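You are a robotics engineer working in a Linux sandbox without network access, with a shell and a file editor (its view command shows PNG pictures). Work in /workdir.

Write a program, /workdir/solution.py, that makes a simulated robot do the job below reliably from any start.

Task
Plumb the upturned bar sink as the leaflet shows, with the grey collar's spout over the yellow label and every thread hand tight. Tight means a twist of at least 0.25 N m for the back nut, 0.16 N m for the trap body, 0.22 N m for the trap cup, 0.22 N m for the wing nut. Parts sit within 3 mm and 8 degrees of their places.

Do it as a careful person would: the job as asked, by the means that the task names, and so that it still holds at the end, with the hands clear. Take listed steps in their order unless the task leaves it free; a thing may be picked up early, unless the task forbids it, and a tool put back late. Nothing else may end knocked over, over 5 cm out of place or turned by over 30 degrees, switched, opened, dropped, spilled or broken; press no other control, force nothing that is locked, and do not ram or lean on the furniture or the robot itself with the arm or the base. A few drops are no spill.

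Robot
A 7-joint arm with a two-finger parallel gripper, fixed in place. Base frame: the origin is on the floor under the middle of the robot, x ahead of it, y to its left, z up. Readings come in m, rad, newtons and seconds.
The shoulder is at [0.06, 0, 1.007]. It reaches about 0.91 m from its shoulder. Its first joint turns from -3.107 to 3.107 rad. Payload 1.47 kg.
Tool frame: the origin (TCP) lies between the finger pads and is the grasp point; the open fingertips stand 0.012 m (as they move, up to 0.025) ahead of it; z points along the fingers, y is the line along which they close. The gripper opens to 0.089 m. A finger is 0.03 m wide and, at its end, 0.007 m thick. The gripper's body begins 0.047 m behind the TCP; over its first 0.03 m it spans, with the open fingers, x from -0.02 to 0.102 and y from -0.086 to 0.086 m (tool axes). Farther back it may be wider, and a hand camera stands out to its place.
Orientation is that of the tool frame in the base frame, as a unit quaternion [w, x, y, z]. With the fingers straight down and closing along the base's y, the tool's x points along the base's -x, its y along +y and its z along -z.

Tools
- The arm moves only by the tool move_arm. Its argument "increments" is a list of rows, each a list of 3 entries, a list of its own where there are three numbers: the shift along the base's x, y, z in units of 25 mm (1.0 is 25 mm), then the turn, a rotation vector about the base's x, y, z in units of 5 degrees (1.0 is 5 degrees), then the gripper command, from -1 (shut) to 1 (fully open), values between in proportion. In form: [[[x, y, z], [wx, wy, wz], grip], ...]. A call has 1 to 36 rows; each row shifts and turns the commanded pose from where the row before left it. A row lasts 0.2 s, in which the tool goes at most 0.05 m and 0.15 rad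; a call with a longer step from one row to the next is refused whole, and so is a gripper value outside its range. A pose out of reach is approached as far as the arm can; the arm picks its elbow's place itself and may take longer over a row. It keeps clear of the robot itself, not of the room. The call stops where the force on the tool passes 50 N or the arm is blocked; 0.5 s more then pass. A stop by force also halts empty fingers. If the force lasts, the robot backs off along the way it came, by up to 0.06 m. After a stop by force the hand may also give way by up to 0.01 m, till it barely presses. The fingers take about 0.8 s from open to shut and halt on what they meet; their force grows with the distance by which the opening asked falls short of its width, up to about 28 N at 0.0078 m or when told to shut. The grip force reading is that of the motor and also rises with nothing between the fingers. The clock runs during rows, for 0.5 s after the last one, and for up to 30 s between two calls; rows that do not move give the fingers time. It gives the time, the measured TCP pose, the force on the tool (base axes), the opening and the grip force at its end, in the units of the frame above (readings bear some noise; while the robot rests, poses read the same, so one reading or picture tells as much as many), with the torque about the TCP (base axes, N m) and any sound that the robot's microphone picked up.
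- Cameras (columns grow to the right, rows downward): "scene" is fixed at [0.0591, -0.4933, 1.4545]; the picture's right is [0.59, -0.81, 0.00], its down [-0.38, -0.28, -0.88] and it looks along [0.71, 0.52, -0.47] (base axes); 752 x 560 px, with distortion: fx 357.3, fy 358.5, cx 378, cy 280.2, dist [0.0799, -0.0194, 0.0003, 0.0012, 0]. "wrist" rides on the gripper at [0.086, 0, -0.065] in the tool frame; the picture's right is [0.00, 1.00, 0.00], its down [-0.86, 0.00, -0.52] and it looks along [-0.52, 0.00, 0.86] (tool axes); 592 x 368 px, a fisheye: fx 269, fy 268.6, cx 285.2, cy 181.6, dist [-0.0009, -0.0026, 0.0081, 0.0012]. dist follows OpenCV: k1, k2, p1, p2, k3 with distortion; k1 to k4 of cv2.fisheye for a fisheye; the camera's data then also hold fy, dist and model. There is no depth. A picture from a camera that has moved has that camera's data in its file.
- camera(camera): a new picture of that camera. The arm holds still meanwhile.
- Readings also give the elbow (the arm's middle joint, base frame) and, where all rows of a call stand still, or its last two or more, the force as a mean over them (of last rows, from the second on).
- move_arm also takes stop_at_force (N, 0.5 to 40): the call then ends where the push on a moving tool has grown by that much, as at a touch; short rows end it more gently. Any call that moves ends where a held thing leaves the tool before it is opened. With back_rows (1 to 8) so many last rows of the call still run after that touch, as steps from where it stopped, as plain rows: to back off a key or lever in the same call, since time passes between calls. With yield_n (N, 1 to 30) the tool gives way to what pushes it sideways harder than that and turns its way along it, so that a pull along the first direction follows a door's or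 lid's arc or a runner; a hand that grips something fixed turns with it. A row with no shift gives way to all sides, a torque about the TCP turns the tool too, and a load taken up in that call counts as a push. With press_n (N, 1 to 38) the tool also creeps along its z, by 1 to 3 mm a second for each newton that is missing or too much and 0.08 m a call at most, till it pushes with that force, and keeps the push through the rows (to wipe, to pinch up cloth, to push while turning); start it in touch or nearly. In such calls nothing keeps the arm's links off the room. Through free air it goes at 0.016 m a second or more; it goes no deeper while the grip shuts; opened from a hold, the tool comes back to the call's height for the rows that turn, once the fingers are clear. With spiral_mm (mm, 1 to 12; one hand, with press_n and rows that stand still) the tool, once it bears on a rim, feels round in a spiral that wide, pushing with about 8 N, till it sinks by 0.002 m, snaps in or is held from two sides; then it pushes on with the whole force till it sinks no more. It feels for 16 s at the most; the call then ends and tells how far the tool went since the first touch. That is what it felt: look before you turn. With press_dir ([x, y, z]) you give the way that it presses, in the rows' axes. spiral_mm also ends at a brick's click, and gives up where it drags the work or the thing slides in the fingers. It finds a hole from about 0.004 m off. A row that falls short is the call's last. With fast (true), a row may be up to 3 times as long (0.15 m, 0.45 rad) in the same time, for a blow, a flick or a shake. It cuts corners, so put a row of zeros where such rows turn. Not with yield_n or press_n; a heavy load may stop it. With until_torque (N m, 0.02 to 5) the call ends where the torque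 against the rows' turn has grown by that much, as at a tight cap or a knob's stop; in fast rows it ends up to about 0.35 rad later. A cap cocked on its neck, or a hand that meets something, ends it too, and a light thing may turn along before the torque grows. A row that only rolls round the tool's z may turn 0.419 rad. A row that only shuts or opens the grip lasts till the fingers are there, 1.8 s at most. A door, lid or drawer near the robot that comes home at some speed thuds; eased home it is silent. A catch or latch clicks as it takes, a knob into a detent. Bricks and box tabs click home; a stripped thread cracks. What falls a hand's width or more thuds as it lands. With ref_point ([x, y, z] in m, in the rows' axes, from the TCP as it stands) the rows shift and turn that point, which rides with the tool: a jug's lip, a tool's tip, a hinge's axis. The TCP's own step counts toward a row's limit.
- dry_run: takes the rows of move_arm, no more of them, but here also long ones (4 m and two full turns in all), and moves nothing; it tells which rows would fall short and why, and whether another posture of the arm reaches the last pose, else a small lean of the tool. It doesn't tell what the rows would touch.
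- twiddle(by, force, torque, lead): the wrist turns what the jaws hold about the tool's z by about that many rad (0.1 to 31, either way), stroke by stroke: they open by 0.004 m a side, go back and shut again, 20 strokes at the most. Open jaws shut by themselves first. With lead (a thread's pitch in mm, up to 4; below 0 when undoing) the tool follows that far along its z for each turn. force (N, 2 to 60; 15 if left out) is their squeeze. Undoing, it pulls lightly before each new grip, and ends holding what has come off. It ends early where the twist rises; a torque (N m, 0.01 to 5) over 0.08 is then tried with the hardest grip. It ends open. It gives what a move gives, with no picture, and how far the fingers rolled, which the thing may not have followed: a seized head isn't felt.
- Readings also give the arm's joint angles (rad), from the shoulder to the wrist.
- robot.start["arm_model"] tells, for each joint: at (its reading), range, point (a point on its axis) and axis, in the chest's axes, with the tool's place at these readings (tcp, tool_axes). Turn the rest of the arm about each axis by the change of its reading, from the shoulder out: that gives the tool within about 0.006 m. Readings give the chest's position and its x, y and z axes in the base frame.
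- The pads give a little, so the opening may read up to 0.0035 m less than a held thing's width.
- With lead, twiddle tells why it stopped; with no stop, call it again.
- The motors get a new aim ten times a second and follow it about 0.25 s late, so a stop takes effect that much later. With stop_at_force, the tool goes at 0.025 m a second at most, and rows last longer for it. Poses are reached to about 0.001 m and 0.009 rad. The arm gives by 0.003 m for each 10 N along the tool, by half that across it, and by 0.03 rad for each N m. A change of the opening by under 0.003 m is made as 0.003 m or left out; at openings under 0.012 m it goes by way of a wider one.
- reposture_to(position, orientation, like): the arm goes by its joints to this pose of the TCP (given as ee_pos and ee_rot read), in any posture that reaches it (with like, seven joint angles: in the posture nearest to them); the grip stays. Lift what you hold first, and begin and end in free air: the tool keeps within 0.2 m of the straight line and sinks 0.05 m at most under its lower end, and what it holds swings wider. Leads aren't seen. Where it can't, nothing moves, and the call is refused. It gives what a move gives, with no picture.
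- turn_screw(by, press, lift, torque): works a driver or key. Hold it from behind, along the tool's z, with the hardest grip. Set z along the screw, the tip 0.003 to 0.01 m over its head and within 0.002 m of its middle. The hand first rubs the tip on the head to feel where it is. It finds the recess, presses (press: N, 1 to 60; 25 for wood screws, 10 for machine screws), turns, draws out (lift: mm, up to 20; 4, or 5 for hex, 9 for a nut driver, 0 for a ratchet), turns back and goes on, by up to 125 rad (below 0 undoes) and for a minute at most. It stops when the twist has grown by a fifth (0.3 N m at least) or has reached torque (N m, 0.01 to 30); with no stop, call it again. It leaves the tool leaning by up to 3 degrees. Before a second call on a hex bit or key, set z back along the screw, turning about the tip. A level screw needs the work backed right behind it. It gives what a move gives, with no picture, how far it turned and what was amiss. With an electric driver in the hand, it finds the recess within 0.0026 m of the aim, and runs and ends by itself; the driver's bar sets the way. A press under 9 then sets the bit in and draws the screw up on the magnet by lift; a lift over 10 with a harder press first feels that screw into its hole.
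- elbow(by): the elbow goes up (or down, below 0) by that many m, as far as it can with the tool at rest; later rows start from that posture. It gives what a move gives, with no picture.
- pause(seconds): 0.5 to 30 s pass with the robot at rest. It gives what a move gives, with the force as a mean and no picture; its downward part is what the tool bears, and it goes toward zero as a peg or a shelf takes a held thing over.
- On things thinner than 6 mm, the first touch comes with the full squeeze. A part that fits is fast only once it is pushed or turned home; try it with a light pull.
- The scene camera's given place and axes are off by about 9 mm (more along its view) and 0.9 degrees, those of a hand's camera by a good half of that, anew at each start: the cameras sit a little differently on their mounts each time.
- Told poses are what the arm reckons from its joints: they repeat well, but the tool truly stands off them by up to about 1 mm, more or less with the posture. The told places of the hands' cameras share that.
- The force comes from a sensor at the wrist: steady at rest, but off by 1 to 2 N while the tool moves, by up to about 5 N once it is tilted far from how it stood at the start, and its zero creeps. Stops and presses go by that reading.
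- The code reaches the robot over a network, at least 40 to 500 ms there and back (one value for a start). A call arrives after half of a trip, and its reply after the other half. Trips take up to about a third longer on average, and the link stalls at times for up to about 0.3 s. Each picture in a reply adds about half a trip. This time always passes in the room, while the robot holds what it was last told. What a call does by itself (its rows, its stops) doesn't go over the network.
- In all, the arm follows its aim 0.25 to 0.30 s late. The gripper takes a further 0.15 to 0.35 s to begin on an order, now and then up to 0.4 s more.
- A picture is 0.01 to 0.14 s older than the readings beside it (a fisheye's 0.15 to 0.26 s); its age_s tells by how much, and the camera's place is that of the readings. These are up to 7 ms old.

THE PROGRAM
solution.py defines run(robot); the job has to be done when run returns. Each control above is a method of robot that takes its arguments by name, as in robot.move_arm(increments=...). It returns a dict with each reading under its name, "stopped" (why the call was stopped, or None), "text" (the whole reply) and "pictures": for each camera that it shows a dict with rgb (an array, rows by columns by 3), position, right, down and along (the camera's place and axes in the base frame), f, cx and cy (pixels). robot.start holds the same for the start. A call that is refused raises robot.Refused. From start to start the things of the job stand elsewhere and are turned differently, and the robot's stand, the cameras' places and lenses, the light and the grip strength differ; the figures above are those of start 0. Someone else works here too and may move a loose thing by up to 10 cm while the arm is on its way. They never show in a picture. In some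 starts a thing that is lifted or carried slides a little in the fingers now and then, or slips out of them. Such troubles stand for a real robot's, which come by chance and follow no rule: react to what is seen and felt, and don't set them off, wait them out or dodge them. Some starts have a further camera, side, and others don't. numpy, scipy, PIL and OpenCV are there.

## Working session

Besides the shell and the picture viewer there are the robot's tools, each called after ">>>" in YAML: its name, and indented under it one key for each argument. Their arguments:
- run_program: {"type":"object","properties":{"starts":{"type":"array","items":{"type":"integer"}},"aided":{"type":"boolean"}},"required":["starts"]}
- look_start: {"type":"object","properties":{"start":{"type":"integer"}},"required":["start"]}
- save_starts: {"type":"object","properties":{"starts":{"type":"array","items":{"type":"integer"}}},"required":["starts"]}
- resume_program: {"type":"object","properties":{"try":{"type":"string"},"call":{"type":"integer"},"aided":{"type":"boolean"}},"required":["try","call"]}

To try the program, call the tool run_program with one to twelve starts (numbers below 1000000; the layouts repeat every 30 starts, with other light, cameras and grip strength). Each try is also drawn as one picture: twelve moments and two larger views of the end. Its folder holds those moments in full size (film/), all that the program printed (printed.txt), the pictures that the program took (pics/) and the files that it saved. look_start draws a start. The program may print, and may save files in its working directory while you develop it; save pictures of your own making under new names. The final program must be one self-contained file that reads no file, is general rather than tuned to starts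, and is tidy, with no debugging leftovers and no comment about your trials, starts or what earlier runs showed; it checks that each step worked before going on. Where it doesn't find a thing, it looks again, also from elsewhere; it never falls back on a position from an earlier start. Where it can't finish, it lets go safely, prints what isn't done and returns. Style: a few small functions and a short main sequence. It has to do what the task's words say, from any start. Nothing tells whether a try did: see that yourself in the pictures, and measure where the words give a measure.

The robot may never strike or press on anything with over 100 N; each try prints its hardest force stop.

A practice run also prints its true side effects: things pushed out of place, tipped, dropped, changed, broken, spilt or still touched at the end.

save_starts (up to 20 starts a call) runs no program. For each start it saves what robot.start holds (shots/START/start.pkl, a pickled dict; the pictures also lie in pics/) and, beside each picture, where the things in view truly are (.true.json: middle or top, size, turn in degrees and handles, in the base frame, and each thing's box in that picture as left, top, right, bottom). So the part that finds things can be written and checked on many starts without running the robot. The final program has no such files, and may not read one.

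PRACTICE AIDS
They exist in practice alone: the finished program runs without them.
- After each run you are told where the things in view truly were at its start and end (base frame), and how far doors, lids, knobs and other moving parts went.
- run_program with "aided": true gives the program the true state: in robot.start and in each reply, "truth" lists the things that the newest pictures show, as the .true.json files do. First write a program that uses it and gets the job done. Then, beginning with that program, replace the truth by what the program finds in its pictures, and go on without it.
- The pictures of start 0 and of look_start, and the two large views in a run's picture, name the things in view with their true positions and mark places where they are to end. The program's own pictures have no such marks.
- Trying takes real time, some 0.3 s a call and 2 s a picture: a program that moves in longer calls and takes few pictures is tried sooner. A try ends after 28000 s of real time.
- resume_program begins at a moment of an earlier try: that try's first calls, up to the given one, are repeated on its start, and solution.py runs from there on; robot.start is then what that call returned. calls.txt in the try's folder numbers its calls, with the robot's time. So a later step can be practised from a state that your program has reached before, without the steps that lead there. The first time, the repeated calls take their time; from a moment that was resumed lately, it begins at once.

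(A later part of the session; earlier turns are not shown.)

```bash
cd /workdir; cat src/3_arm* src/4_bench*
```

```text
# ---------------------------------------------------------------- the arm

WRIST_LIMIT = 2.9       # of the last joint, either way
CROSSING = 0.56         # the wrist keeps within this radius while the arm swings round


def tip(width):
    """How far the fingertips stand ahead of the TCP at an opening."""
    return np.sqrt(0.055 ** 2 - (width / 2 - 0.009) ** 2) - 0.0297


def hand_balls(width, tool):
    """Balls that cover the fingers, the gripper and the camera at a tool pose, each as its middle and radius."""
    finger = [(x, width / 2 + y, z, radius) for x in (-0.011, 0, 0.011) for y, z, radius in (
        (0.004, tip(width) - 0.004, 0.004), (0.006, tip(width) - 0.018, 0.007), (0.013, -0.02, 0.012), (0.029, -0.04, 0.013))]
    body = [(0, 0.035, -0.075, 0.03), (0, 0, -0.13, 0.045), (0.045, 0, -0.1, 0.025), (0.086, 0, -0.085, 0.027)]
    balls = np.vstack([np.array(finger + body) * (1, side, 1, 1) for side in (1, -1)])
    return np.c_[carry(tool, balls[:, :3]), balls[:, 3]]


class Arm:
    """The robot, with the pose that it was last told (aim) and the one that it reads (pose)."""

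    def __init__(self, robot):
        self.robot, start = robot, robot.start
        model, chest = start["arm_model"], frame(start["chest position"])
        chest[:3, :3] = np.transpose(start["chest axes"])
        self.zero, self.limits = np.array(model["at"]), np.array(model["range"]).T
        self.pivots, self.axes = carry(chest, model["point"]), unit(np.array(model["axis"]) @ chest[:3, :3].T)
        self.tool = frame(carry(chest, model["tcp"]))
        self.tool[:3, :3] = chest[:3, :3] @ np.transpose(model["tool_axes"])
        self.width = start["opening"]
        self.read(start)
        self.aim = self.pose

    def read(self, reply):
        w, x, y, z = reply["ee_rot"]
        self.pose = frame(reply["ee_pos"])
        self.pose[:3, :3] = Rotation.from_quat([x, y, z, w]).as_matrix()
        self.joints, self.opening = np.array(reply["joint angles"]), reply["opening"]
        self.twist, self.stopped = reply["torque"][2], reply["stopped"]
        self.holds = reply["grip_force"] > 0.7 and self.opening > 0.002

    def chain(self, joints):
        """The tool's pose, and each joint's pivot and axis."""
        pose, pivots, axes = np.eye(4), [], []
        turns = Rotation.from_rotvec(self.axes * (joints - self.zero)[:, None]).as_matrix()
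        for turn, pivot, axis in zip(turns, self.pivots, self.axes):
            pivots.append(carry(pose, pivot))
            axes.append(pose[:3, :3] @ axis)
            pose = pose @ np.vstack([np.c_[turn, pivot - turn @ pivot], (0, 0, 0, 1)])
        return pose @ self.tool, np.array(pivots), np.array(axes)

    def bearing(self, pos):
        return np.arctan2(*(pos[:2] - self.pivots[0, :2])[::-1])

    def outwards(self, pose, by):
        return frame(by * unit(pose[:2, 3] - self.pivots[0, :2])) @ pose

    def posture(self, goal):
        """Joint angles for a pose with the elbow up, or None."""
        bearing = self.bearing(goal[:3, 3])
        side = np.sign(np.sin(np.arctan2(goal[1, 2], goal[0, 2]) - bearing))
        joints = np.array([bearing, 0.3, 0, 1.5, 0, 1, wrap(bearing - heading(goal))] if goal[2, 2] < -0.3 else
                          [bearing - 0.5 * side, 0.6, 0, 2.1, 1.6 * side, 1.6, -2.8 * side])
        for _ in range(40):
            pose, pivots, axes = self.chain(joints)
            error = np.r_[(goal - pose)[:3, 3], 0.3 * Rotation.from_matrix(goal[:3, :3] @ pose[:3, :3].T).as_rotvec()]
            if norm(error) < 0.0005:
                return joints
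            rates = np.r_[np.cross(axes, pose[:3, 3] - pivots).T, 0.3 * axes.T] * (1, 1, 0, 1, 1, 1, 1)
            change = rates.T @ np.linalg.solve(rates @ rates.T + 1e-4 * np.eye(6), error)
            joints = np.clip(joints + change * min(1, 0.4 / abs(change).max()), *self.limits)
        return None

    def reaches(self, goal):
        """Whether a pose can be held with something to spare in the arm's length and in the wrist."""
        joints = self.posture(self.outwards(goal, 0.008))
        return joints is not None and abs(joints[6]) < WRIST_LIMIT + 0.05 and joints[5] > 0.15

    def balls(self, goal, width):
        """Balls that cover the hand and the forearm at a pose."""
        _, pivots, axes = self.chain(self.posture(goal))
        spans = (pivots[3:5], pivots[5] + np.outer((-0.05, 0.05), axes[5]), carry(goal, [(0, 0, -0.15), (0, 0, -0.27)]))
        links = np.vstack([np.linspace(*span, 6) for span in spans])
        return np.vstack([hand_balls(width, goal), np.c_[links, np.full(len(links), 0.048)]])

    def send(self, shift, turn, count, still=0, **options):
        """Shift and turn the aim in equal rows. Tells whether the call was stopped."""
        grip = float(np.clip(self.width / 0.0444 - 1, -1, 1))
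        row = [(np.array(shift) / count / 0.025).tolist(), (np.degrees(turn) / count / 5).tolist(), grip]
        self.read(self.robot.move_arm(increments=[row] * count + [[[0, 0, 0], [0, 0, 0], grip]] * still, **options))
        rot, self.aim = Rotation.from_rotvec(turn).as_matrix() @ self.aim[:3, :3], frame(self.aim[:3, 3] + shift)
        self.aim[:3, :3] = rot
        if self.stopped or "press_n" in options:
            self.aim = self.pose
        return bool(self.stopped)

    def go(self, goal, width=None, step=0.04, still=0, **options):
        """Move straight to a pose. Tells whether the call was stopped."""
        self.width = self.width if width is None else width
        shift, turn = (goal - self.aim)[:3, 3], Rotation.from_matrix(goal[:3, :3] @ self.aim[:3, :3].T).as_rotvec()
        count = int(np.clip(np.ceil(max(norm(shift) / step, norm(turn) / 0.13)), 1, 36 - still))
        return self.send(shift, turn, count, still, **options)

    def move(self, goal, width=None, **options):
        """Move straight through free air, and once more if the hand ends a little off."""
        for _ in range(2):
            stopped = self.go(goal, width, **options)
            miss = norm((goal - self.pose)[:3, 3])
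            if miss < 0.0016 and not stopped:
                return
            self.aim = self.pose
            if stopped or miss > 0.012:
                raise Trouble(f"the hand did not get through ({self.stopped})")

    def feel(self, goal, force=4.0, step=0.003):
        """Move slowly until the pose or a touch. Tells whether it touched."""
        return self.go(goal, step=step, stop_at_force=force)

    def grip(self, width):
        self.go(self.aim, width, still=2)

    def roll(self, angle, rate=0.4, lead=0.0, **options):
        """Turn the upright hand clockwise as seen from above, by rate in each row, sinking by lead for each rad."""
        self.send((0, 0, -lead * angle), (0, 0, -angle), int(np.clip(np.ceil(abs(angle) / rate), 1, 36)), **options)

    def settle(self, goal, point):
        """Creep until a point that rides with the tool stands where it does at the goal."""
        for _ in range(4):
            error = carry(goal, point) - carry(self.pose, point)
            if norm(error[:2]) < 0.0004:
                break
            self.send(0.6 * error, (0, 0, 0), 1, still=1)
        self.aim = goal

    def way_up(self, pose, height):
        """Poses that lead from a pose up to a height, drawing in as far as the arm's length asks."""
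        way = [pose]
        while way[-1][2, 3] < height - 0.001:
            near_limit = self.posture(self.outwards(way[-1], 0.1)) is None
            above = raised(way[-1], min(height - way[-1][2, 3], 0.07 if near_limit else 1))
            way.append(next((p for p in (self.outwards(above, -by) for by in np.arange(0, 0.12, 0.01))
                             if self.posture(self.outwards(p, 0.008)) is not None), above))
        wrist = norm(carry(way[-1], (0, 0, -0.2))[:2] - self.pivots[0, :2])
        return way[1:] + [self.outwards(way[-1], CROSSING - wrist)] * int(wrist > CROSSING + 0.005)

    def swing(self, goal):
        """Go to a pose by the joints, with the elbow up."""
        joints = self.posture(goal)
        if joints is None:
            raise Trouble("a pose is out of reach")
        x, y, z, w = Rotation.from_matrix(goal[:3, :3]).as_quat()
        try:
            self.read(self.robot.reposture_to(position=goal[:3, 3].tolist(), orientation=[w, x, y, z], like=joints.tolist()))
        except self.robot.Refused as refusal:
            raise Trouble(f"a move was refused ({refusal})") from None
        self.aim = self.pose if self.stopped else goal
        if self.stopped:
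            raise Trouble(f"a move was stopped ({self.stopped})")

    def travel(self, goal, height, width=None):
        """Rise to a height, swing over and come down to a pose."""
        for pose in self.way_up(self.aim, height):
            self.move(pose)
        first, *rest = [goal, *self.way_up(goal, height)][::-1]
        self.swing(first)
        for pose in rest:
            self.move(pose, width)
        self.move(goal, width)


# ---------------------------------------------------------------- what lies where

SURVEY_HEIGHT = 1.04
SURVEY = [(0.45, 0, -0.45), (0.45, 0, 0.25), (0.45, 0, 0.9),            # radius, tilt, bearing
          (0.62, 0.54, 0.95), (0.62, 0.54, 0.48), (0.62, 0.54, 0), (0.62, 0.54, -0.5)]
CALIBRATION = [(0, -0.05, 0, 1.0), (-2, 0, 0.06, 1.0), (-2, 0, 0, 0.95),  # turn, ahead, aside, height
               (0, 0, 0, 0.95), (2, 0, 0, 0.95), (2, 0, -0.06, 1.0)]
AREA = (0.6, 0.15), 0.6
SEARCH_ORDER = [WASHER, SEAL, *GASKETS, DISC, NUT, COLLAR, CUP, LYING_BODY, WING_NUT, TUBE]


class Bench:
    """The things on the table, as the wrist camera last showed them."""

    def __init__(self, arm):
        self.arm, self.mount = arm, np.zeros(6)
        self.poses, self.loose = {}, list(SEARCH_ORDER)
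        self.stack = [(BOWL.boxes, TABLE + BOWL.height), (disc(0.021), ON_TAIL["rim"])]
        self.views = self.white_point = self.held = None

    def cruise(self, hang=0.025):
        """A height of the TCP at which something that hangs from it passes over everything."""
        return max(top for _, top in self.stack) + hang + 0.04

    def post(self, step, z):
        return carry(self.poses[SINK], (step.post, 0, z - TABLE))

    def form(self, part):
        """The shape in which a part lies there, standing or on its side, or None."""
        return next((shape for shape in self.poses if shape is part or getattr(shape, "upright", None) is part), None)

    def look(self):
        return View(self.arm.robot.camera(camera="wrist")["pictures"]["wrist"], self.mount)

    def look_round(self, offset=0.0):
        self.views = []
        for radius, tilt, bearing in SURVEY:
            pos = carry(frame(self.arm.pivots[0, :2], bearing + offset), (radius, 0, SURVEY_HEIGHT))
            self.arm.travel(hand(pos, bearing + offset, tilt), SURVEY_HEIGHT)
            self.views.append(self.look())
        self.white_point = table_tone(self.views)

    def calibrate(self):
        """Learn how the camera sits on its mount from pictures of the sink."""
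        sink, views = self.poses[SINK], []
        for turn, ahead, aside, z in CALIBRATION:
            yaw = self.arm.bearing(sink[:3, 3]) + turn
            self.arm.travel(hand(carry(frame(sink[:2, 3], yaw), (ahead, -aside, z)), yaw), z)
            views.append(self.look())
        marks = np.vstack([TAIL_EDGE, LABEL_EDGE])
        seen = np.concatenate([trace(view, marks, sink, 0.03)[0][:2, 3] for view in views])
        terms = np.vstack([np.c_[np.eye(2), -view.pose[:2, :2]] for view in views])
        sink[:2, 3], self.mount[:2] = np.split(np.linalg.lstsq(terms, seen, rcond=None)[0], 2)
        sink, share = refine(views, marks, sink, PLAN + YAW + MOUNT, (0.006, 0.004, 0.002))
        if share < 0.65:
            self.mount[:] = 0
            raise Trouble("the sink's edges do not fit the pictures")
        self.poses[SINK] = refine(views, SINK.outline, sink, PLAN + YAW + MOUNT, (0.004, 0.002, 0.0012))[0]
        note("calibrated", SINK, self.poses[SINK], share=share)

    def search(self, shape, ground=TABLE, cell=0.003, weight=None, also=None):
        """The best place for a shape in the last look round: its score and pose."""
        points = grid(*AREA, cell, ground + shape.origin)
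        yaws = shape.yaws(0.05 if cell > 0.004 else 0.1)
        scores = sum(matches(self.views, self.white_point, s, points, yaws) for s in (shape, also) if s)
        if weight:
            scores = scores * weight(points)
        yaw, *cell_index = np.unravel_index(scores.argmax(), scores.shape)
        return scores.max(), frame(points[tuple(cell_index)], yaws[yaw])

    def gap(self, shape, points):
        return outside(shape.boxes, carry(inv(self.poses[shape]), points))

    def find_sink(self):
        score, pose = self.search(SINK, cell=0.006, also=LABEL)
        if score < 0.3:
            raise Trouble("the sink is not in sight")
        self.poses[SINK] = refine(self.views, SINK.outline, pose, PLAN + YAW, (0.008, 0.004, 0.002))[0]

    def find_furniture(self):
        """The leaflet, turned so that it leans away along its y, and the seal rest."""
        leaflet = self.search(LEAFLET, cell=0.006, weight=lambda p: (self.gap(SINK, p) > 0.01) & (p[..., 0] > 0.6))[1]
        self.poses[LEAFLET] = leaflet @ frame((), np.pi * (leaflet[0, 1] < 0))
        earlier, self.poses[REST] = self.poses.get(REST), self.search(REST)[1]
        if earlier is not None:
            self.turn_rest(heading(earlier))

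    def turn_rest(self, rails):
        rest = self.poses[REST]
        self.poses[REST] = rest @ frame((), np.round((rails - heading(rest)) / (np.pi / 2)) * np.pi / 2)

    def find_parts(self):
        """Find each loose part, on the table or on the rest, away from those found before it. Parts that had a place
        come first and are rather looked for there."""
        known = {part: self.poses.pop(part)[:3, 3] for part in self.loose if part in self.poses}

        def free(points):
            taken = np.min([self.gap(shape, points) for shape in self.poses if shape is not REST], axis=0) < 0.008
            behind = carry(inv(self.poses[LEAFLET]), points)
            stays = norm(points - known.get(part, 0), axis=-1) < 0.012
            return (~taken & ~((abs(behind[..., 0]) < 0.22) & (behind[..., 1] > 0))) * (1 + 0.7 * stays)

        for part in sorted(self.loose, key=lambda part: part not in known):
            options = [self.search(part, weight=lambda p: free(p) * (self.gap(REST, p) > 0))]
            if part.tips < 0 and not part.upright:
                options.append(self.search(part, RAILS, weight=lambda p: free(p) * (self.gap(REST, p) < 0)))
            score, pose = max(options, key=lambda option: option[0])
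            note("survey", part, pose, score=score)
            if score > 0.15:
                self.poses[part] = pose

    def survey(self, offset=0.0):
        self.look_round(offset)
        self.find_sink()
        if not self.mount.any():
            self.calibrate()
        first = REST not in self.poses
        self.find_furniture()
        self.find_parts()
        if first and all(part in self.poses for part in GASKETS):
            between = self.poses[GASKETS[0]] - self.poses[GASKETS[1]]
            self.turn_rest(np.arctan2(between[1, 3], between[0, 3]))

    def locate(self, part):
        """Look closely at a part under the hand."""
        view, pose = self.look(), self.poses[part]
        points, yaws = grid(pose[:2, 3], 0.09, 0.002, pose[2, 3]), part.yaws(0.1)
        scores = matches([view], self.white_point, part, points, yaws) * (norm(points - pose[:3, 3], axis=-1) < 0.02)
        yaw, *cell_index = np.unravel_index(scores.argmax(), scores.shape)
        pose = frame(points[tuple(cell_index)], yaws[yaw])
        turns = np.arange(-0.15, 0.16, 0.03) if part.period else [0]
        if part.height > 0.025:
            pose, turns = trace(view, part.outline, pose, 0.018)[0], part.yaws(0.05)
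        self.poses[part], share = trace(view, part.outline, pose, 0.007, turns)
        note("locate", part, self.poses[part], score=scores.max(), share=share)
        if scores.max() < 0.15 or share < 0.3:
            del self.poses[part]
            raise Trouble("it is not where it was seen")

    def track_sink(self, view, mouth):
        """Follow the sink's small shifts by the mouth that the next part goes on."""
        sink = trace(view, mouth, self.poses[SINK], 0.008)[0]
        sink = refine([view], np.vstack([mouth, LABEL_EDGE]), sink, PLAN + YAW, (0.003, 0.002))[0]
        sink, share = refine([view], mouth, sink, PLAN + YAW, (0.001, 0.001))
        note("track", SINK, sink, share=share)
        if share < 0.15:
            raise Trouble("the sink is not where it was seen")
        self.poses[SINK] = sink

    def obstacles(self, but):
        """Upright prisms, each as a pose, a plan and the height of its top."""
        prisms = [(self.poses[SINK], boxes, top) for boxes, top in self.stack if SINK not in but]
        prisms += [(self.poses[LEAFLET], [(0, 0.016 * k, 0.21, 0.012, 0)], TABLE + 0.023 * (k + 1)) for k in range(12)]
        return prisms + [(pose, shape.boxes, pose[2, 3] + shape.height) for shape, pose in self.poses.items() if shape not in but]

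    def clearance(self, balls, but=()):
        """The least gap between some balls and the things on the table; the table counts for all but the fingers."""
        over_table = (balls[:, 2] - balls[:, 3] - TABLE)[balls[:, 3] > 0.02]
        return min(over_table.min(initial=1), *(prism_gap(balls, *prism) for prism in self.obstacles(but)))

    def open_places(self):
        """Bare places on the table within easy reach, the roomiest first."""
        points = grid(*AREA, 0.01, TABLE)
        bare = cv2.erode(likeness(self.views, self.white_point, "table", points), np.ones((11, 11), np.uint8)) > 0.5
        radius = norm(points[..., :2] - self.arm.pivots[0, :2], axis=-1)
        points = points[::3, ::3][(bare & (radius > 0.36) & (radius < 0.62))[::3, ::3]]
        room = np.min([outside(boxes, carry(inv(pose), points)) for pose, boxes, _ in self.obstacles(())], axis=0)
        way = norm(points - self.arm.pose[:3, 3], axis=1)
        return [points[i] for i in np.argsort(0.05 * way - np.minimum(room, 0.13)) if room[i] > 0.06]


def prism_gap(balls, pose, boxes, top):
    side, above = outside(boxes, carry(inv(pose), balls[:, :3])), balls[:, 2] - top
    return np.min(np.where((side > 0) & (above > 0), np.hypot(side, above), np.maximum(side, above)) - balls[:, 3])
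```

```bash
cd /workdir; cat src/5_pick* src/6_fit*
```

```text
# ---------------------------------------------------------------- picking up and setting down

TILTS = (0, 0.09, 0.17, 0.27, 0.38, 0.5, 0.62, 0.73, 0.84)
COLLAR_WALL = 0.006


@dataclass
class Hold:
    """A way to hold a part."""
    part: Part
    inside: np.ndarray          # the part's pose in the tool frame
    width: float                # of what is between the fingers
    opening: float              # with which they come and go
    final: bool                 # whether the part can go to its place like this
    cost: float

    @property
    def hang(self):
        """How far the fingers or the part reach from the TCP."""
        return max(0.025, norm(self.inside[:3, 3]))

    def tool(self, pos, yaw):
        """The tool pose that holds the part level at pos while the hand faces yaw."""
        tool = inv(self.inside)
        facing = tool[:2, 0] + tool[:2, 2]
        return frame(pos, yaw - np.arctan2(facing[1], facing[0])) @ tool


def pinch(part, pose, yaw, tilt, roll, side, width):
    """The tool pose that puts the fingertips at a part's flanks, just clear of the table."""
    edge = min(0.015, 0.0025 / max(np.sin(tilt), 0.01))
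    point = carry(pose, (part.grip_x, 0, part.tips)) + side * np.array([-np.sin(yaw), np.cos(yaw), 0])
    point[2] = max(point[2], TABLE + 0.0015 + edge * np.sin(tilt))
    return hand(point, yaw, tilt, roll) @ frame((0.015 - edge, 0, -tip(width - part.soft * part.squeeze)))


def directions(bench, part):
    """Yaws of the hand that suit a part, each with how far it is off the best one."""
    pose = bench.poses[part]
    if pose[2, 3] - part.origin > TABLE + 0.005:
        axis, slants = heading(bench.poses[REST]), (0, -0.12, 0.12)
    elif part.along:
        axis, slants = heading(pose), (0,) if part.upright else (0, -0.4, 0.4, -0.8, 0.8)
    else:
        return [(yaw, 0) for yaw in bench.arm.bearing(pose[:3, 3]) + np.arange(-2.8, 2.9, 0.2)]
    return [(axis + flip + slant, abs(slant)) for flip, slant in product((0, np.pi), slants)]


def holds(bench, part):
    """The ways to take a part where it lies."""
    pose = bench.poses[part]
    rolls = (0, -0.13, 0.13, -0.26, 0.26) if part.upright else (0,)
    sides = (0, -0.025, 0.025) if part is COLLAR else (0,)
    for (yaw, slant), tilt, roll, side in product(directions(bench, part), TILTS, rolls, sides):
        width = COLLAR_WALL if side else part.width
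        opening = 0.05 if slant > 0.2 else width + (0.01 if part.soft else 0.012 if part is WING_NUT else 0.015)
        final = tilt <= (0.17 if part.tips < 0 and not part.upright else 0) and slant < 0.2 and not side
        if part.upright:
            final = final and np.cos(yaw - heading(pose)) > 0
        wrist = abs(wrap(yaw - bench.arm.bearing(pose[:3, 3])))
        cost = 2 * (not final) + tilt + slant + abs(roll) + 10 * abs(side) + 0.05 * wrist
        if part is COLLAR:
            cost += 0.2 * abs(np.sin(yaw - heading(pose)))
        yield Hold(part, inv(pinch(part, pose, yaw, tilt, roll, side, width)) @ pose, width, opening, final, cost)


def over_part(hold, tool):
    """The pose from which a part is looked at before it is taken."""
    return raised(tool, hold.part.height - hold.part.tips + 0.045)


def choose_hold(bench, step, part):
    """The best hold that the arm reaches with room for the hand."""
    arm, pose, options = bench.arm, bench.poses[part], []
    but = (part, REST) if bench.gap(REST, pose[:3, 3]) < 0 else (part,)
    for hold in holds(bench, part):
        tool = pose @ inv(hold.inside)
        fingertips = np.vstack([hand_balls(width, tool) for width in (hold.opening, hold.width)])
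        fingertips = fingertips[fingertips[:, 3] < 0.005]
        if len(part.boxes) == 1 or part is WING_NUT or prism_gap(fingertips, pose, part.boxes[-1:], 1) > 0.003:
            room = bench.clearance(hand_balls(hold.opening, tool), but)
            options += [(hold.cost - 50 * min(room, 0.012), len(options), hold, tool)] * int(room > 0.002)
    for _, _, hold, tool in sorted(options):
        if (arm.reaches(tool) and arm.reaches(over_part(hold, tool)) and bench.clearance(arm.balls(tool, hold.opening), but) > 0.002
                and (part is not step.part or not hold.final or approach(bench, step, hold) is not None)):
            return hold
    raise Trouble("the hand finds no room to take it")


def hover(bench, step, part):
    """Choose a hold and look at the part from just above it; choose anew if it lies turned against what was thought."""
    for _ in range(3):
        hold, seen = choose_hold(bench, step, part), heading(bench.poses[part])
        bench.arm.travel(over_part(hold, bench.poses[part] @ inv(hold.inside)), bench.cruise(), hold.opening)
        bench.locate(part)
        found, symmetry = bench.poses[part], 2 if part is WING_NUT else 1
        turn = wrap(symmetry * (heading(found) - seen)) / symmetry if part.period else 0
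        bench.poses[part] = frame(found[:3, 3], seen + turn)
        if abs(turn) < 0.3:
            return hold
    raise Trouble("its turn cannot be made out")


def pick_up(bench, step, part):
    arm, hold = bench.arm, hover(bench, step, part)
    pose = bench.poses.pop(part)
    tool = pose @ inv(hold.inside)
    above = raised(tool, part.height - part.tips + 0.012)
    arm.move(above)
    arm.settle(above, hold.inside[:3, 3])
    if arm.feel(tool) and arm.pose[2, 3] > tool[2, 3] + 0.002:
        raise Trouble("the fingers met something on the way down")
    arm.grip(max(hold.width - part.squeeze, 0))
    if not arm.holds or abs(arm.opening - hold.width + part.soft * part.squeeze) > 0.005:
        raise Trouble("the fingers did not close on it")
    across = hold.inside[1, 3]
    hold.inside = inv(arm.pose) @ pose
    hold.inside[1, 3] = across
    bench.held = hold


def check_hold(bench, view):
    """See where the level part sits in the fingers, as it may have slid."""
    hold, arm = bench.held, bench.arm
    if not arm.holds:
        raise Trouble("it slipped out of the fingers")
    note("hold", hold.part, arm.pose @ hold.inside)
    if hold.part.soft:
        return
    level = trace(view, hold.part.outline, arm.pose @ hold.inside, 0.005)
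    sunk = refine([view], hold.part.outline, level[0], SPACE, (0.002, 0.0013, 0.001))
    pose, share = sunk if abs(sunk[0] - level[0])[2, 3] > 0.002 and sunk[1] > level[1] else level
    note("plan", hold.part, pose, share=share, shift=1000 * (inv(arm.pose) @ pose - hold.inside)[:3, 3])
    if share < 0.25:
        raise Trouble("it sits askew in the fingers")
    hold.inside = inv(arm.pose) @ pose


def let_go(bench):
    bench.arm.grip(bench.held.opening)
    bench.held = None


def parking(bench, hold):
    """An open place with room for hand and wrist: the tool pose that sets the part there, and the upright one over it."""
    arm, best = bench.arm, (0.008, None)
    for place, turn in product(bench.open_places()[:25], (-1.05, 1.05, -1.57, 1.57)):
        yaw = arm.bearing(place) + turn
        goal = hold.tool(place + (0, 0, hold.part.origin), yaw)
        room = bench.clearance(arm.balls(goal, hold.opening)) if arm.reaches(goal) else 0
        best = max(best, (room, (goal, hand((*place[:2], bench.cruise(hold.hang)), yaw))), key=lambda option: option[0])
        if room > 0.024:
            break
    if best[1] is None:
        raise Trouble("there is no open place for it")
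    return best[1]


def set_aside(bench):
    """Stand the held part on an open place, where the upright hand can take it."""
    arm, hold = bench.arm, bench.held
    if hold.part.upright and hold.final:
        bench.loose[bench.loose.index(hold.part)] = hold.part.upright
        hold.part, hold.inside = hold.part.upright, hold.inside @ hold.part.laid
    goal, upright = parking(bench, hold)
    arm.travel(upright, upright[2, 3])
    arm.travel(raised(goal, 0.035), upright[2, 3])
    arm.feel(raised(goal, -0.006), 3)
    if not arm.holds:
        raise Trouble("it slipped out of the fingers")
    pose = arm.pose @ hold.inside
    let_go(bench)
    bench.poses[hold.part] = frame((*pose[:2, 3], TABLE + hold.part.origin), heading(pose) * bool(hold.part.period))
    arm.move(raised(arm.aim, 0.03), step=0.01)
    arm.travel(upright, upright[2, 3])


def fetch(bench, step):
    """Take a step's part in a hold that fits its place, by way of an open place if need be."""
    for _ in range(4):
        part = bench.form(step.part)
        if part is None:
            raise Trouble("it is not in sight")
        pick_up(bench, step, part)
        if bench.held.final and part is step.part:
            return
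        set_aside(bench)
    raise Trouble("no hold fits its place")


# ---------------------------------------------------------------- fitting

FIRST_STROKE = 1.2      # turned under a light push, so that a thread catches
FORK = 0.013            # opening of the fingers astride the wing nut's wings
FORK_PLAY = 0.3
RING_PUSHES = [(1.57, 22), (0, 25), (0.8, 30), (-0.8, 35)]      # turn of the hand, force


def facings(bench, step):
    """Yaws in which the hand may work at a step's place, the best first."""
    sink = bench.poses[SINK]
    if step.part is WING_NUT:
        return heading(sink) + FIRST_STROKE / 2 + np.array([0, np.pi])
    if step.post:
        return heading(sink) + np.array([0, -0.1, 0.1, -0.2, 0.2, -0.3, 0.3, -0.45, 0.45])
    return bench.arm.bearing(sink[:3, 3]) + np.array([0, 0.6, -0.6, 1.2, -1.2, 1.8])


def roomiest(bench, step, tools, width, stroke=0.0):
    """Of some poses, the first that the arm reaches with room for the hand and for a stroke of the wrist, or None."""
    arm, but = bench.arm, () if step.post else (SINK,)
    tools = [tool for tool in tools if arm.reaches(tool) and arm.posture(tool)[6] + stroke < WRIST_LIMIT + 0.05]
    rooms = [min(bench.clearance(arm.balls(raised(tool, 0.005), width), but), 0.006) for tool in tools]
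    return tools[np.argmax(rooms)] if tools and max(rooms) > -0.002 else None


def approach(bench, step, hold):
    """The tool pose at which the held part comes to rest on its place, or None."""
    foot = bench.post(step, step.rests)
    if step.yaw is None:
        tools = [hold.tool(foot, yaw) for yaw in facings(bench, step)]
    else:
        tools = [frame(foot, heading(bench.poses[SINK]) + step.yaw) @ inv(hold.inside)]
    return roomiest(bench, step, tools, hold.opening, FIRST_STROKE * bool(step.turn))


def line_up(bench, step):
    """Carry the held part to just over its place. Gives the pose at which it will rest."""
    arm, hold = bench.arm, bench.held
    goal, height = approach(bench, step, hold), bench.cruise(hold.hang)
    look = raised(goal, step.rim - step.rests + 0.045) @ frame((0 if step.post else -0.05, 0, 0))
    for pose in arm.way_up(look, height)[-1:] * bool(step.post) + [look]:
        arm.travel(pose, height)
        view = bench.look()
        bench.track_sink(view, step.mouth)
    check_hold(bench, view)
    if step.yaw is None:
        goal = hold.tool(bench.post(step, step.rests), heading(goal))
    else:
        goal = frame(bench.post(step, step.rests), heading(bench.poses[SINK]) + step.yaw) @ inv(hold.inside)
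    arm.move(raised(goal, step.rim - step.rests + 0.025), step=0.015)
    above = raised(goal, step.rim - step.rests + 0.007)
    arm.move(above, step=0.01)
    arm.settle(above, hold.inside[:3, 3])
    return goal


def lower(bench, step, goal):
    """Let a rigid part down over its post, feeling for the way if it catches."""
    arm, hold = bench.arm, bench.held

    def high():
        return (arm.pose @ hold.inside)[2, 3] > step.rests + 0.002

    arm.feel(raised(goal, -0.002), step=0.002)
    if high():
        arm.send((0, 0, 0), (0, 0, 0), 8, press_n=4)
    if high() and (arm.pose @ hold.inside)[2, 3] > step.rim - 0.004:
        arm.send((0, 0, 0), (0, 0, 0), 3, press_n=8, spiral_mm=3)
    if high():
        arm.feel(raised(arm.pose, goal[2, 3] - arm.pose[2, 3] - 0.003), 10, step=0.002)
    if high():
        raise Trouble("it does not go down over its place")
    felt = (arm.pose @ hold.inside)[:2, 3] - bench.post(step, 0)[:2]
    bench.poses[SINK] = frame(felt) @ bench.poses[SINK]


def slip_over(bench, step, goal):
    """Lay a squeezed rubber ring on the rim and let it spring round over it."""
    arm, hold = bench.arm, bench.held
    closed = hold.width - hold.part.squeeze
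    arm.go(goal, step=0.003)
    for width in (0.044, 0.05, 0.054, 0.058, 0.064):
        arm.go(raised(goal, tip(width) - tip(closed)), width, still=2)


def put_on(bench, step):
    """Bring a step's part onto its post, start its thread if it has one, and let go."""
    arm = bench.arm
    fetch(bench, step)
    goal = line_up(bench, step)
    (slip_over if step.part.soft else lower)(bench, step, goal)
    if step.turn:
        foot = carry(arm.pose, bench.held.inside[:3, 3]) - arm.pose[:3, 3]
        arm.roll(FIRST_STROKE, 0.12, press_n=4, until_torque=0.15, ref_point=foot.tolist())
    bench.loose.remove(step.part)
    let_go(bench)


def aim_spout(bench, step):
    """Look where the collar's spout points, and turn the collar till it is over the label."""
    arm, part, yaw = bench.arm, step.part, heading(bench.poses[SINK]) + step.yaw
    grip = hand(bench.post(step, step.seat + part.tips + tip(part.width)), yaw)
    for _ in range(4):
        arm.travel(raised(grip, 0.08), bench.cruise())
        pose, share = trace(bench.look(), part.outline, frame(bench.post(step, step.seat), yaw), 0.003, np.arange(-0.5, 0.5, 0.03))
        off = wrap(heading(pose) - yaw)
        note("spout", part, pose, share=share, off=np.degrees(off))
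        if share < 0.25:
            raise Trouble("it is not on its seat")
        if abs(off) < 0.05:
            return
        arm.feel(grip @ frame((), -off))
        arm.grip(part.width - part.squeeze)
        arm.roll(off, 0.05)
        arm.grip(part.width + 0.015)
    raise Trouble("its spout does not come over the label")


def push_home(bench, step):
    """Push a part down with the fingertips until it is felt on its seat. A rubber ring is first levelled on the rim,
    and is pushed from other sides if it sticks."""
    arm, part, facing = bench.arm, step.part, heading(bench.arm.aim)
    top, wide = step.seat + part.height, step.push + 0.012
    clear = max(step.rim, top) + 0.015
    arm.move(raised(arm.aim, clear + tip(step.push) - arm.aim[2, 3]), step=0.015)
    for turn, force in RING_PUSHES if part.soft else [(0, 25), (0, 38)]:
        sides = [hand(bench.post(step, top + tip(step.push)), facing + turn - flip) for flip in (0, np.pi)]
        goal = roomiest(bench, step, sorted(sides, key=lambda side: abs(wrap(heading(side) - facing))), step.push)
        if goal is None:
            continue
        arm.roll(arm.posture(goal)[6] - arm.joints[6])
        if part.soft:
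            arm.move(raised(goal, clear - top), step.push - 0.006, still=2)
            arm.feel(raised(goal, step.rim - top + 0.001))
        arm.move(raised(goal, step.rim - top + 0.005 if part.soft else clear - top), step.push, still=2)
        arm.feel(raised(goal, -0.0004 * force - 0.002), force)
        over = arm.pose[2, 3] - tip(arm.opening) - top
        note("push", part, arm.pose, over=1000 * over)
        if arm.go(raised(goal, clear - top), wide, step=0.015):
            arm.move(raised(goal, clear - top), step=0.015)
        if abs(over) < 0.0018:
            return
        if over < 0:
            raise Trouble("it is not on its post")
    raise Trouble("it does not go down to its seat")


def stroke(arm, step, free_run, zero):
    """Turn on to the wrist's limit: briskly for a free run, then slowly, and in small steps once the twist rises.
    Tells whether the thread is tight."""
    lead, small_steps = (step.rests - step.seat) / step.turn, 0
    if free_run > 0.2:
        arm.roll(min(free_run, WRIST_LIMIT - arm.joints[6]), 0.25, lead, until_torque=0.15)
    for _ in range(60):
        if arm.twist - zero >= step.twist:
            return True
        room = WRIST_LIMIT - arm.joints[6]
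        if room < 0.05:
            break
        small_steps = 6 if arm.stopped or arm.twist - zero > 0.09 else small_steps - 1
        if small_steps > 0:
            arm.roll(0.03, still=2)
        else:
            arm.roll(min(room, 2.3), 0.065, lead, until_torque=0.08)
    return False


def grip_again(bench, step, foot):
    """Turn the open hand back and grip a round part anew. Gives the twist that the open hand reads."""
    arm, part = bench.arm, step.part
    arm.grip(part.width + 0.013)
    arm.roll(-WRIST_LIMIT - arm.joints[6])
    goal = hand(bench.post(step, foot + part.tips + tip(part.width)), heading(arm.aim))
    arm.move(goal)
    arm.settle(goal, (0, 0, 0))
    zero = arm.twist
    arm.grip(part.width - part.squeeze)
    if not arm.holds:
        raise Trouble("it is not on its place")
    return zero


def fork_again(bench, step, foot, wings):
    """Lift the fingers off the wing nut, turn back and set them astride its wings, which lie about along the yaw wings."""
    arm, low = bench.arm, bench.post(step, foot + 0.0125 + tip(FORK))
    arm.move(raised(arm.aim, low[2] + 0.013 - arm.aim[2, 3]))
    start = (arm.joints[6] + wrap(heading(arm.pose) - wings) + WRIST_LIMIT) % np.pi - WRIST_LIMIT
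    arm.roll(start - arm.joints[6])
    for yaw in heading(arm.aim) - np.array([0, 0.3, 0.6, -0.3, -0.6]):
        arm.move(raised(hand(low, yaw), 0.013), FORK, still=2)
        zero = arm.twist
        if not arm.feel(hand(low, yaw)) or arm.pose[2, 3] < low[2] + 0.002:
            return zero
    raise Trouble("the fingers do not go astride its wings")


def tighten(bench, step):
    """Screw a part down stroke by stroke until the wrist feels the twist asked."""
    arm, turned, wings = bench.arm, FIRST_STROKE, heading(bench.arm.pose)
    play = FORK_PLAY * (step.part is WING_NUT)
    while turned < step.turn + 10:
        foot = step.rests + (step.seat - step.rests) * min(turned / step.turn, 1)
        zero = fork_again(bench, step, foot, wings) if play else grip_again(bench, step, foot)
        start = arm.joints[6]
        tight = stroke(arm, step, step.turn - turned - 2, zero)
        turned += arm.joints[6] - start - play
        wings = heading(arm.pose) + play
        note("stroke", step.part, arm.pose, turned=turned, twist=arm.twist - zero)
        if tight:
            break
    if play:
        arm.roll(-play)
    else:
        arm.grip(step.part.width + 0.013)
    if not tight or turned < 0.75 * step.turn:
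        raise Trouble("its thread does not run to a tight seat")


def recover(bench, attempt):
    """Free the hand and look at the whole table again, from other places than last time."""
    arm = bench.arm
    arm.aim = arm.pose
    if bench.held and arm.holds:
        set_aside(bench)
    elif arm.holds:
        arm.grip(arm.opening + 0.012)
    bench.held = None
    bench.survey(0.12 * (-1) ** attempt)


def fit(bench, step):
    for attempt in range(4):
        try:
            if attempt:
                recover(bench, attempt)
            put_on(bench, step)
            break
        except Trouble as trouble:
            print(f"{step.part.name}: {trouble}")
    else:
        raise Trouble("it could not be put on")
    if step.part is COLLAR:
        aim_spout(bench, step)
    if step.push:
        push_home(bench, step)
    if step.turn:
        tighten(bench, step)
    bench.stack.append(([(step.post, 0, 0, 0, step.part.radius)], step.seat + step.part.height))


def run(robot):
    bench, to_do = Bench(Arm(robot)), list(STEPS)
    try:
        bench.survey()
        while to_do:
            fit(bench, to_do[0])
            note("fitted", to_do[0].part, None)
            to_do.pop(0)
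    except Trouble as trouble:
        print(f"Stopped: {trouble}. Not done: {', '.join(step.part.name for step in to_do)}")
    for pose in bench.arm.way_up(bench.arm.pose, bench.cruise(0.06)):
        bench.arm.go(pose)
```

```bash
cd /workdir; cat dev/shim.py dev/build.py dev/ed.py dev/exp.py dev/start1.py dev/off.py dev/lg.py dev/t6.py; cat /tmp/e.py; ls runs; ls runs/005_start1/pics
```

```text
import time as _time, traceback as _tb
_T={'meta':[], 'last':{}, 'n':0, 'things':[]}
_log=open('log.txt','w')
def _w(*a):
    print(*a,file=_log); _log.flush()
def _truth(shape,pose):
    c=[t for t in _T['things'] if t['name'] in shape.name or shape.name in t['name']]
    if not c: return None
    t=min(c,key=lambda t:norm(np.array(t['centre'])-pose[:3,3]) if pose is not None else -t['centre'][2])
    return t
def _origin(t):
    c=np.array(t['centre'],float); y=np.radians(t['yaw']); u=np.array([np.cos(y),np.sin(y),0]); v=np.array([-u[1],u[0],0])
    if t['name']=='bar sink': return c-0.035*u-(0,0,0.078),y
    if t['name']=='overflow collar': return c+0.014*u-(0,0,0.009),y+np.pi
    if t['name']=='trap body': return (c-0.016*u-0.037*v,y+np.pi/2) if t['tilt']>45 else (c-0.016*v-(0,0,0.037),y+np.pi)
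    return c-(0,0,t['size'][2]/2),y
def note(tag,shape,pose,**k):
    s=f"## {tag} {shape.name} "+' '.join(f'{a}={np.round(b,2)}' for a,b in k.items())
    if tag=='fitted':
        _R.camera(camera='wrist') if _T['aided'] else None
        s+=' '+' | '.join(f"{t['name']} {t['centre']} {t['yaw']} {t['tilt']}" for t in _T['things'] if t['name'] in shape.name or t['name']=='bar sink')
        s+=f" t={_T.get('time')} n={_T['n']}"
    elif tag not in('stroke','push'):
        t=_truth(shape,pose); s+=f" at {np.round(pose[:3,3],4)} yaw {np.degrees(heading(pose)):.1f}"
        if t:
            o,y=_origin(t); s+=f" ERR {np.round(1000*(pose[:3,3]-o),1)} {np.degrees(wrap(heading(pose)-y)):.1f} tilt {t['tilt']}"
    _w(s)
class _Spy:
    def __init__(s,r): s.r=r; s.start=r.start; s.Refused=r.Refused
    def __getattr__(s,name):
        def call(**k):
            who='>'.join(f.name for f in _tb.extract_stack()[:-1] if f.name in globals() and f.name not in('run','_run','fit','put_on','fetch') or f.name in('travel','settle','survey','feel','grip','roll'))
            try: r=getattr(s.r,name)(**k)
            except s.Refused as e: _w('REFUSED',who,name,e); raise
            _T['n']+=1; _T['last']=r
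            if name=='camera':
                _T['things']=r.get('truth',[]); _w(_T['n'],who,'camera')
                b=_T.get('bench'); h=b and b.held
                _T['meta'].append(dict(n=_T['n'],who=who,truth=_T['things'],mount=b and b.mount.copy(),pose=b and b.arm.pose.copy(),opening=b and b.arm.opening,white=b and b.white_point,
                    held=h and (h.part.name,h.part is LYING_BODY,h.inside.copy()),poses=b and {(k.name+('_lying' if k is LYING_BODY else '')):v.copy() for k,v in b.poses.items()}))
                import pickle; pickle.dump(_T['meta'],open('meta.pkl','wb'))
                return r
            _T['time']=r['time']
            w,x,y,z=r['ee_rot']; R=Rotation.from_quat([x,y,z,w]).as_matrix()
            extra=[l for l in r['text'].split('\n') if l.split(':')[0] not in ('time','ee_pos','ee_rot','wrist_force','torque','opening','grip_force','joint angles','elbow','chest position','chest axes','mean force','stopped','joints allow a turn about the tool\'s z of') and l!=r['stopped']]
            _w(_T['n'],f"{r['time']}",who,name[:3],*[a for a in k if a in('press_n','spiral_mm')],r['ee_pos'],f"y{np.arctan2(R[1,0],R[0,0]):.2f} t{np.degrees(np.arccos(np.clip(-R[2,2],-1,1))):.0f} j{r['joint angles'][6]:.2f} F{r['wrist_force']} T{r['torque'][2]} o{r['opening']} g{r['grip_force']}",('STOP '+r['stopped'][:110]) if r['stopped'] else '',*extra)
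            return r
        return call
_run=run
_init=Bench.__init__
def _i(s,arm): _init(s,arm); _T['bench']=s
Bench.__init__=_i
_pick=pick_up
def pick_up(bench,step,part):
    _pick(bench,step,part)
    if _T['aided']: _R.camera(camera='wrist'); note('took',bench.held.part,bench.arm.pose@bench.held.inside)
def print(*a,**k):
    import builtins
    builtins.print(*a,**k)
    if 'file' not in k: _w('@@',*a)
def run(robot):
    global _R
    _R=_Spy(robot); _T['aided']='truth' in robot.start
    _run(_R)
import glob,sys
s=''.join(open(f).read() for f in sorted(glob.glob('/workdir/src/[0-9]_*.py')))
open('/workdir/dev/sol.py','w').write(s)
if len(sys.argv)>1:
    for f in sys.argv[2:]: s+='\n\n'+open(f).read()
    open('/workdir/solution.py','w').write(s)
def sub(f,a,b):
    f='/workdir/'+f; s=open(f).read(); assert s.count(a)==1,(f,a,s.count(a)); open(f,'w').write(s.replace(a,b))
def between(f,a,b,new):
    f='/workdir/'+f; s=open(f).read(); i=s.index(a); j=s.index(b,i+1) if b else len(s); open(f,'w').write(s[:i]+new+s[j:])
# experiment harness: appended after shim.py; defines X(robot) -> arm, and truth()
def X(robot,width):
    global _R
    robot.start.setdefault('arm_model',START1['arm_model'])
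    _R=_Spy(robot); _T['aided']=True; arm=Arm(_R); arm.width=width; return arm
def truth(*names):
    for t in _R.camera(camera='wrist').get('truth',[]):
        if t['name'] in names: _w('   TRUTH',t['name'],t['centre'],t['yaw'],t['tilt'])
START1={'arm_model': {'at': [-0.60406, -0.50684, 0.27, 2.11569, 0.1302, 1.51774, 2.76757],
               'axis': [[0.0, 0.0, 1.0], [0.568, 0.8231, 0.0], [-0.3996, 0.2757, 0.8743], [0.3555, 0.9257, -0.1295], [0.9297, -0.3645, -0.053], [0.365, 0.931, 0.0002], [0.0002, 0.0001, -1.0]],
               'point': [[0.06, 0.0, 0.0], [0.06, 0.0, 0.0], [-0.0571, 0.0808, 0.2562], [-0.0127, 0.0672, 0.2807], [0.3132, -0.0498, 0.3393], [0.3132, -0.0498, 0.3393], [0.3839, -0.0775, 0.2423]],
               'range': [[-3.05433, 3.05433], [-2.02458, 2.05949], [-3.05433, 3.05433], [-0.05236, 3.15905], [-3.05433, 3.05433], [-1.65806, 3.10669], [-3.05433, 3.05433]],
               'slides': [False, False, False, False, False, False, False],
               'tcp': [0.384, -0.0775, 0.0925],
               'tool_axes': [[-1.0, -0.0003, -0.0002], [-0.0003, 1.0, 0.0001], [0.0002, 0.0001, -1.0]]},
 'chest axes': [[1.0, 0.0004, 0.0], [-0.0004, 1.0, 0.0], [0.0, 0.0, 1.0]],
 'chest position': [-0.0001, -0.0002, 1.007]}
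# offline access to the pictures of a run
import sys,glob,json,pickle,os
sys.path.insert(0,'/workdir/dev')
from sol import *
import sol
from PIL import Image,ImageDraw
sol.note=lambda *a,**k:None
def pic(f):
    d=json.load(open(f[:-3]+'json')); d['rgb']=np.array(Image.open(f).convert('RGB')); return d
def pics(run): return [f for f in sorted(glob.glob(f'/workdir/runs/{run}/pics/*_wrist.png'),key=lambda f:int(os.path.basename(f).split('_')[0])) if '/000_' not in f]
def project(view,points):
    seen,l=carry(inv(view.pose),points),view.picture
    r=np.hypot(seen[...,0],seen[...,1])+1e-9; a=np.arctan2(r,seen[...,2]); s=a*np.polyval([*l['dist'][::-1],1.0],a**2)/r
    return np.c_[l['f']*s*seen[...,0]+l['cx'],l['fy']*s*seen[...,1]+l['cy']]
def draw(view,outs,crop=None,k=3,text='',size=200):
    px=[project(view,view.pose[:3,3]+view.rays(o[view.facing(o)])[0]) for o in outs]
    if crop is None:
        c=(px[0].min(0)+px[0].max(0))/2; crop=(int(c[0]-size/2),int(c[1]-size/2),int(c[0]+size/2),int(c[1]+size/2))
    m=Image.fromarray(view.picture['rgb']).crop(crop); m=m.resize((int(m.width*k),int(m.height*k)),Image.BICUBIC); d=ImageDraw.Draw(m)
    for p,c in zip(px,('red','lime','cyan','yellow')):
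        for x,y in (p+0.5-crop[:2])*k: d.ellipse((x-1,y-1,x+1,y+1),fill=c)
    d.text((3,3),text,fill='yellow'); return m
def save(ims,cols,out='/tmp/a.png'):
    w=max(m.width for m in ims);h=max(m.height for m in ims)
    W=Image.new('RGB',(w*cols,h*((len(ims)+cols-1)//cols)))
    for i,m in enumerate(ims): W.paste(m,(w*(i%cols),h*(i//cols)))
    W.save(out)
def meta(run):
    M=pickle.load(open(f'/workdir/runs/{run}/meta.pkl','rb')); F=pics(run)[-len(M):] if len(pics(run))>=len(M) else None
    assert F, (run,len(M),len(pics(run)))
    for m,f in zip(M,F): m['file']=f
    return M
def view(m): return View(pic(m['file']),m['mount'].copy())
def origin(t):
    c=np.array(t['centre'],float); y=np.radians(t['yaw']); u=np.array([np.cos(y),np.sin(y),0]); v=np.array([-u[1],u[0],0])
    if t['name']=='bar sink': return frame(c-0.035*u-(0,0,0.078),y)
    if t['name']=='overflow collar': return frame(c+0.014*u-(0,0,0.009),y+np.pi)
    if t['name']=='trap body': return frame(c-0.016*u-0.037*v+(0,0,0.003),y+np.pi/2) if t['tilt']>45 else frame(c-0.016*v-(0,0,0.037),y+np.pi)
    return frame(c-(0,0,t['size'][2]/2),y)
def true(m,name,near=None):
    c=[t for t in m['truth'] if t['name'] in name]
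    if not c: return None,None
    t=min(c,key=lambda t:norm(np.array(t['centre'])-near) if near is not None else 0); return origin(t),t
def part_of(held):
    name,lying,_=held
    return LYING_BODY if lying else BODY if name=='trap body' else next(p for p in SEARCH_ORDER if p.name==name)
# compact view of a log: lg.py run from to [grep-out regex]
import sys,re
run,a,b=sys.argv[1],int(sys.argv[2]),int(sys.argv[3]); skip=sys.argv[4] if len(sys.argv)>4 else None
n=0
for l in open(f'/workdir/runs/{run}/log.txt'):
    m=re.match(r'(\d+) ',l)
    if m: n=int(m.group(1))
    if a<=n<=b and not(skip and re.search(skip,l)):
        l=re.sub(r'^(\d+) [\d.]+ ',r'\1 ',l); l=l.replace(' mov','').replace(', ',' ').replace('stopped in row','row').replace('; the commanded pose is now the measured one','')
        l=re.sub(r'the force on the tool changed.*','force',l); l=re.sub(r'the torque.*','torque',l); l=re.sub(r'(?<![\d])0\.(\d)',r'.\1',l)
        print(l.rstrip()[:190])
# offline planner check on all layouts, from truth
import sys,pickle,time
from lay import things
from sol import *
import sol
sol.note=lambda *a,**k:None
from data import load,poses as dposes
LEAF={s%30:dposes(d)['waste leaflet'] for s,d in load().items()}
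def u2(a): return np.array([np.cos(a),np.sin(a)])
class R:
    def __init__(s,st): s.start=st
def setup(s):
    st=pickle.load(open(f'/workdir/shots/{s}/start.pkl','rb')); b=Bench(Arm(R(st))); g=0
    for t in things(s):
        c=np.array(t['centre'][:2]); y=np.radians(t['yaw']); n=t['name']
        if n=='bar sink': b.poses[SINK]=frame((*(c-0.035*u2(y)),TABLE),y)
        elif n=='overflow collar': b.poses[COLLAR]=frame((*(c+0.014*u2(y)),TABLE),y+np.pi)
        elif n=='trap body': b.poses[LYING_BODY]=frame((*(c-0.016*u2(y)-0.037*u2(y+np.pi/2)),TABLE+0.028),y+np.pi/2)
        elif n=='black gasket': b.poses[GASKETS[g]]=frame((*c,RAILS)); g+=1; rails=y
        elif n!='seal rest':
            p=next(p for p in SEARCH_ORDER if p.name==n); b.poses[p]=frame((*c,RAILS if p in(WASHER,SEAL) else TABLE),y*bool(p.period))
    b.poses[REST]=frame((*np.mean([b.poses[p][:2,3] for p in (SEAL,GASKETS[0],GASKETS[1])]+[b.poses[SEAL][:2,3]+0.076*u2(rails)],0),TABLE),rails)
    if s in LEAF: q=LEAF[s]; b.poses[LEAFLET]=frame((*(q[:2]-0.085*u2(q[2]+np.pi/2)),TABLE),q[2])
    else: b.poses[LEAFLET]=frame((0.95,0.2,TABLE),-np.pi/2)
    return b
if __name__=='__main__':
  print({k:np.round(v,2).tolist() for k,v in LEAF.items()})
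  for s in map(int,sys.argv[1:]):
    b=setup(s); t=time.time(); o=[]
    for st in STEPS:
        p=b.form(st.part)
        if p is None: o.append('-'); continue
        try:
            h=choose_hold(b,st,p); tool=b.poses[p]@inv(h.inside)
            room=b.clearance(b.arm.balls(tool,h.opening),(p,REST))
            o.append(f"{p.name.split()[-1][:4]}{'' if h.final else '*'}{'W' if h.width==COLLAR_WALL else ''}/{np.degrees(np.arccos(min(1,-tool[2,2]))):.0f}/{room*1000:.0f}")
            if h.final and p is st.part:
                a=approach(b,st,h); o[-1]+=f">{b.clearance(b.arm.balls(raised(a,0.005),h.opening),() if st.post else (SINK,))*1000:.0f}"
        except Trouble as e: o.append(p.name+' FAIL')
        del b.poses[p]; b.stack.append(([(st.post,0,0,0,st.part.radius)],st.seat+st.part.height))
    print(s,*o,round(time.time()-t),flush=True)
def run(robot):
    arm=X(robot,0.022)
    def tr(name,near):
        c=[t for t in _R.camera(camera='wrist').get('truth',[]) if t['name']==name]
        return min(c,key=lambda t:norm(np.array(t['centre'][:2])-near)) if c else None
    def at(xy,z,w,side): return hand((xy[0]+side,xy[1],z+tip(w)),1.57)
    def trial(name,xy,ground,depth,side,to,ground2,w=0.0):
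        arm.travel(at(xy,0.82,0.006,0),0.86,0.022); t=tr(name,xy); xy=np.array(t['centre'][:2])
        arm.move(at(xy,ground+0.012,0.006,side)); arm.settle(arm.aim,(0,0,0)); arm.feel(at(xy,ground-0.003,0.006,side),3); z=arm.pose[2,3]-tip(0.022); F=_T['last']['wrist_force']
        arm.move(raised(arm.pose,depth),step=0.002); arm.grip(w); g0=_T['last']['grip_force'],arm.opening,round(arm.pose[2,3]-tip(0.006),4)
        t=tr(name,xy)
        arm.travel(hand((0.5,-0.05,0.9),0),1.0); g=_T['last']['grip_force']; t=tr(name,arm.pose[:2,3])
        rel=t and np.round(1000*(np.array(t['centre'])-arm.pose[:3,3]+(0,0,tip(0.006))),1)
        print(name,ground,depth,side,'touch',round(z,4),F,'g',g0,'carried g',g,arm.opening,'rel',rel,t and (t['tilt'],t['size']))
        _R.camera(camera='scene')
        arm.travel(at(to,ground2+0.02,0.006,side),1.0); arm.feel(at(to,ground2+0.001,0.006,side),3); arm.grip(0.022)
        arm.move(at(to,0.82,0.006,side))
    for name,xy,free,side in (('red seal',(0.576,0.438),(0.45,-0.2),0.024),('black gasket',(0.5,0.438),(0.55,-0.25),-0.0235)):
        try:
            trial(name,xy,RAILS,0.0015,side,free,TABLE)
            trial(name,free,TABLE,0.0015,side,free,TABLE)
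            trial(name,free,TABLE,0.0025,-side,free,TABLE)
        except Exception as e: print('X',repr(e)); arm.aim=arm.pose
002_start1
004_start1
005_start1
006_start1
007_start1
008_start1
009_start1
010_start1
011_start1
012_start1
013_start1
014_start1
015_start1
016_start1
017_start1
018_start1
019_start1
020_start1
021_start1
022_start1
023_start1
024_start1
025_start1
026_start1
027_start1
028_start30
028_start32
028_start33
028_start37
028_start38
028_start41
028_start45
028_start47
028_start51
028_start55
028_start58
028_start59
029_start60
029_start61
029_start68
029_start80
030_start61
031_start61
032_start102
032_start108
032_start110
032_start115
032_start117
032_start90
032_start91
032_start94
033_start108
034_start120
034_start121
034_start124
034_start132
034_start138
034_start145
035_start108
036_start108
000_scene.json
000_scene.png
000_wrist.json
000_wrist.png
004_wrist.json
004_wrist.png
006_wrist.json
006_wrist.png
009_wrist.json
009_wrist.png
011_wrist.json
011_wrist.png
013_wrist.json
013_wrist.png
016_wrist.json
016_wrist.png
018_wrist.json
018_wrist.png
020_wrist.json
020_wrist.png
023_wrist.json
023_wrist.png
025_wrist.json
025_wrist.png
027_wrist.json
027_wrist.png
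029_wrist.json
029_wrist.png
032_wrist.json
032_wrist.png
034_wrist.json
034_wrist.png
```

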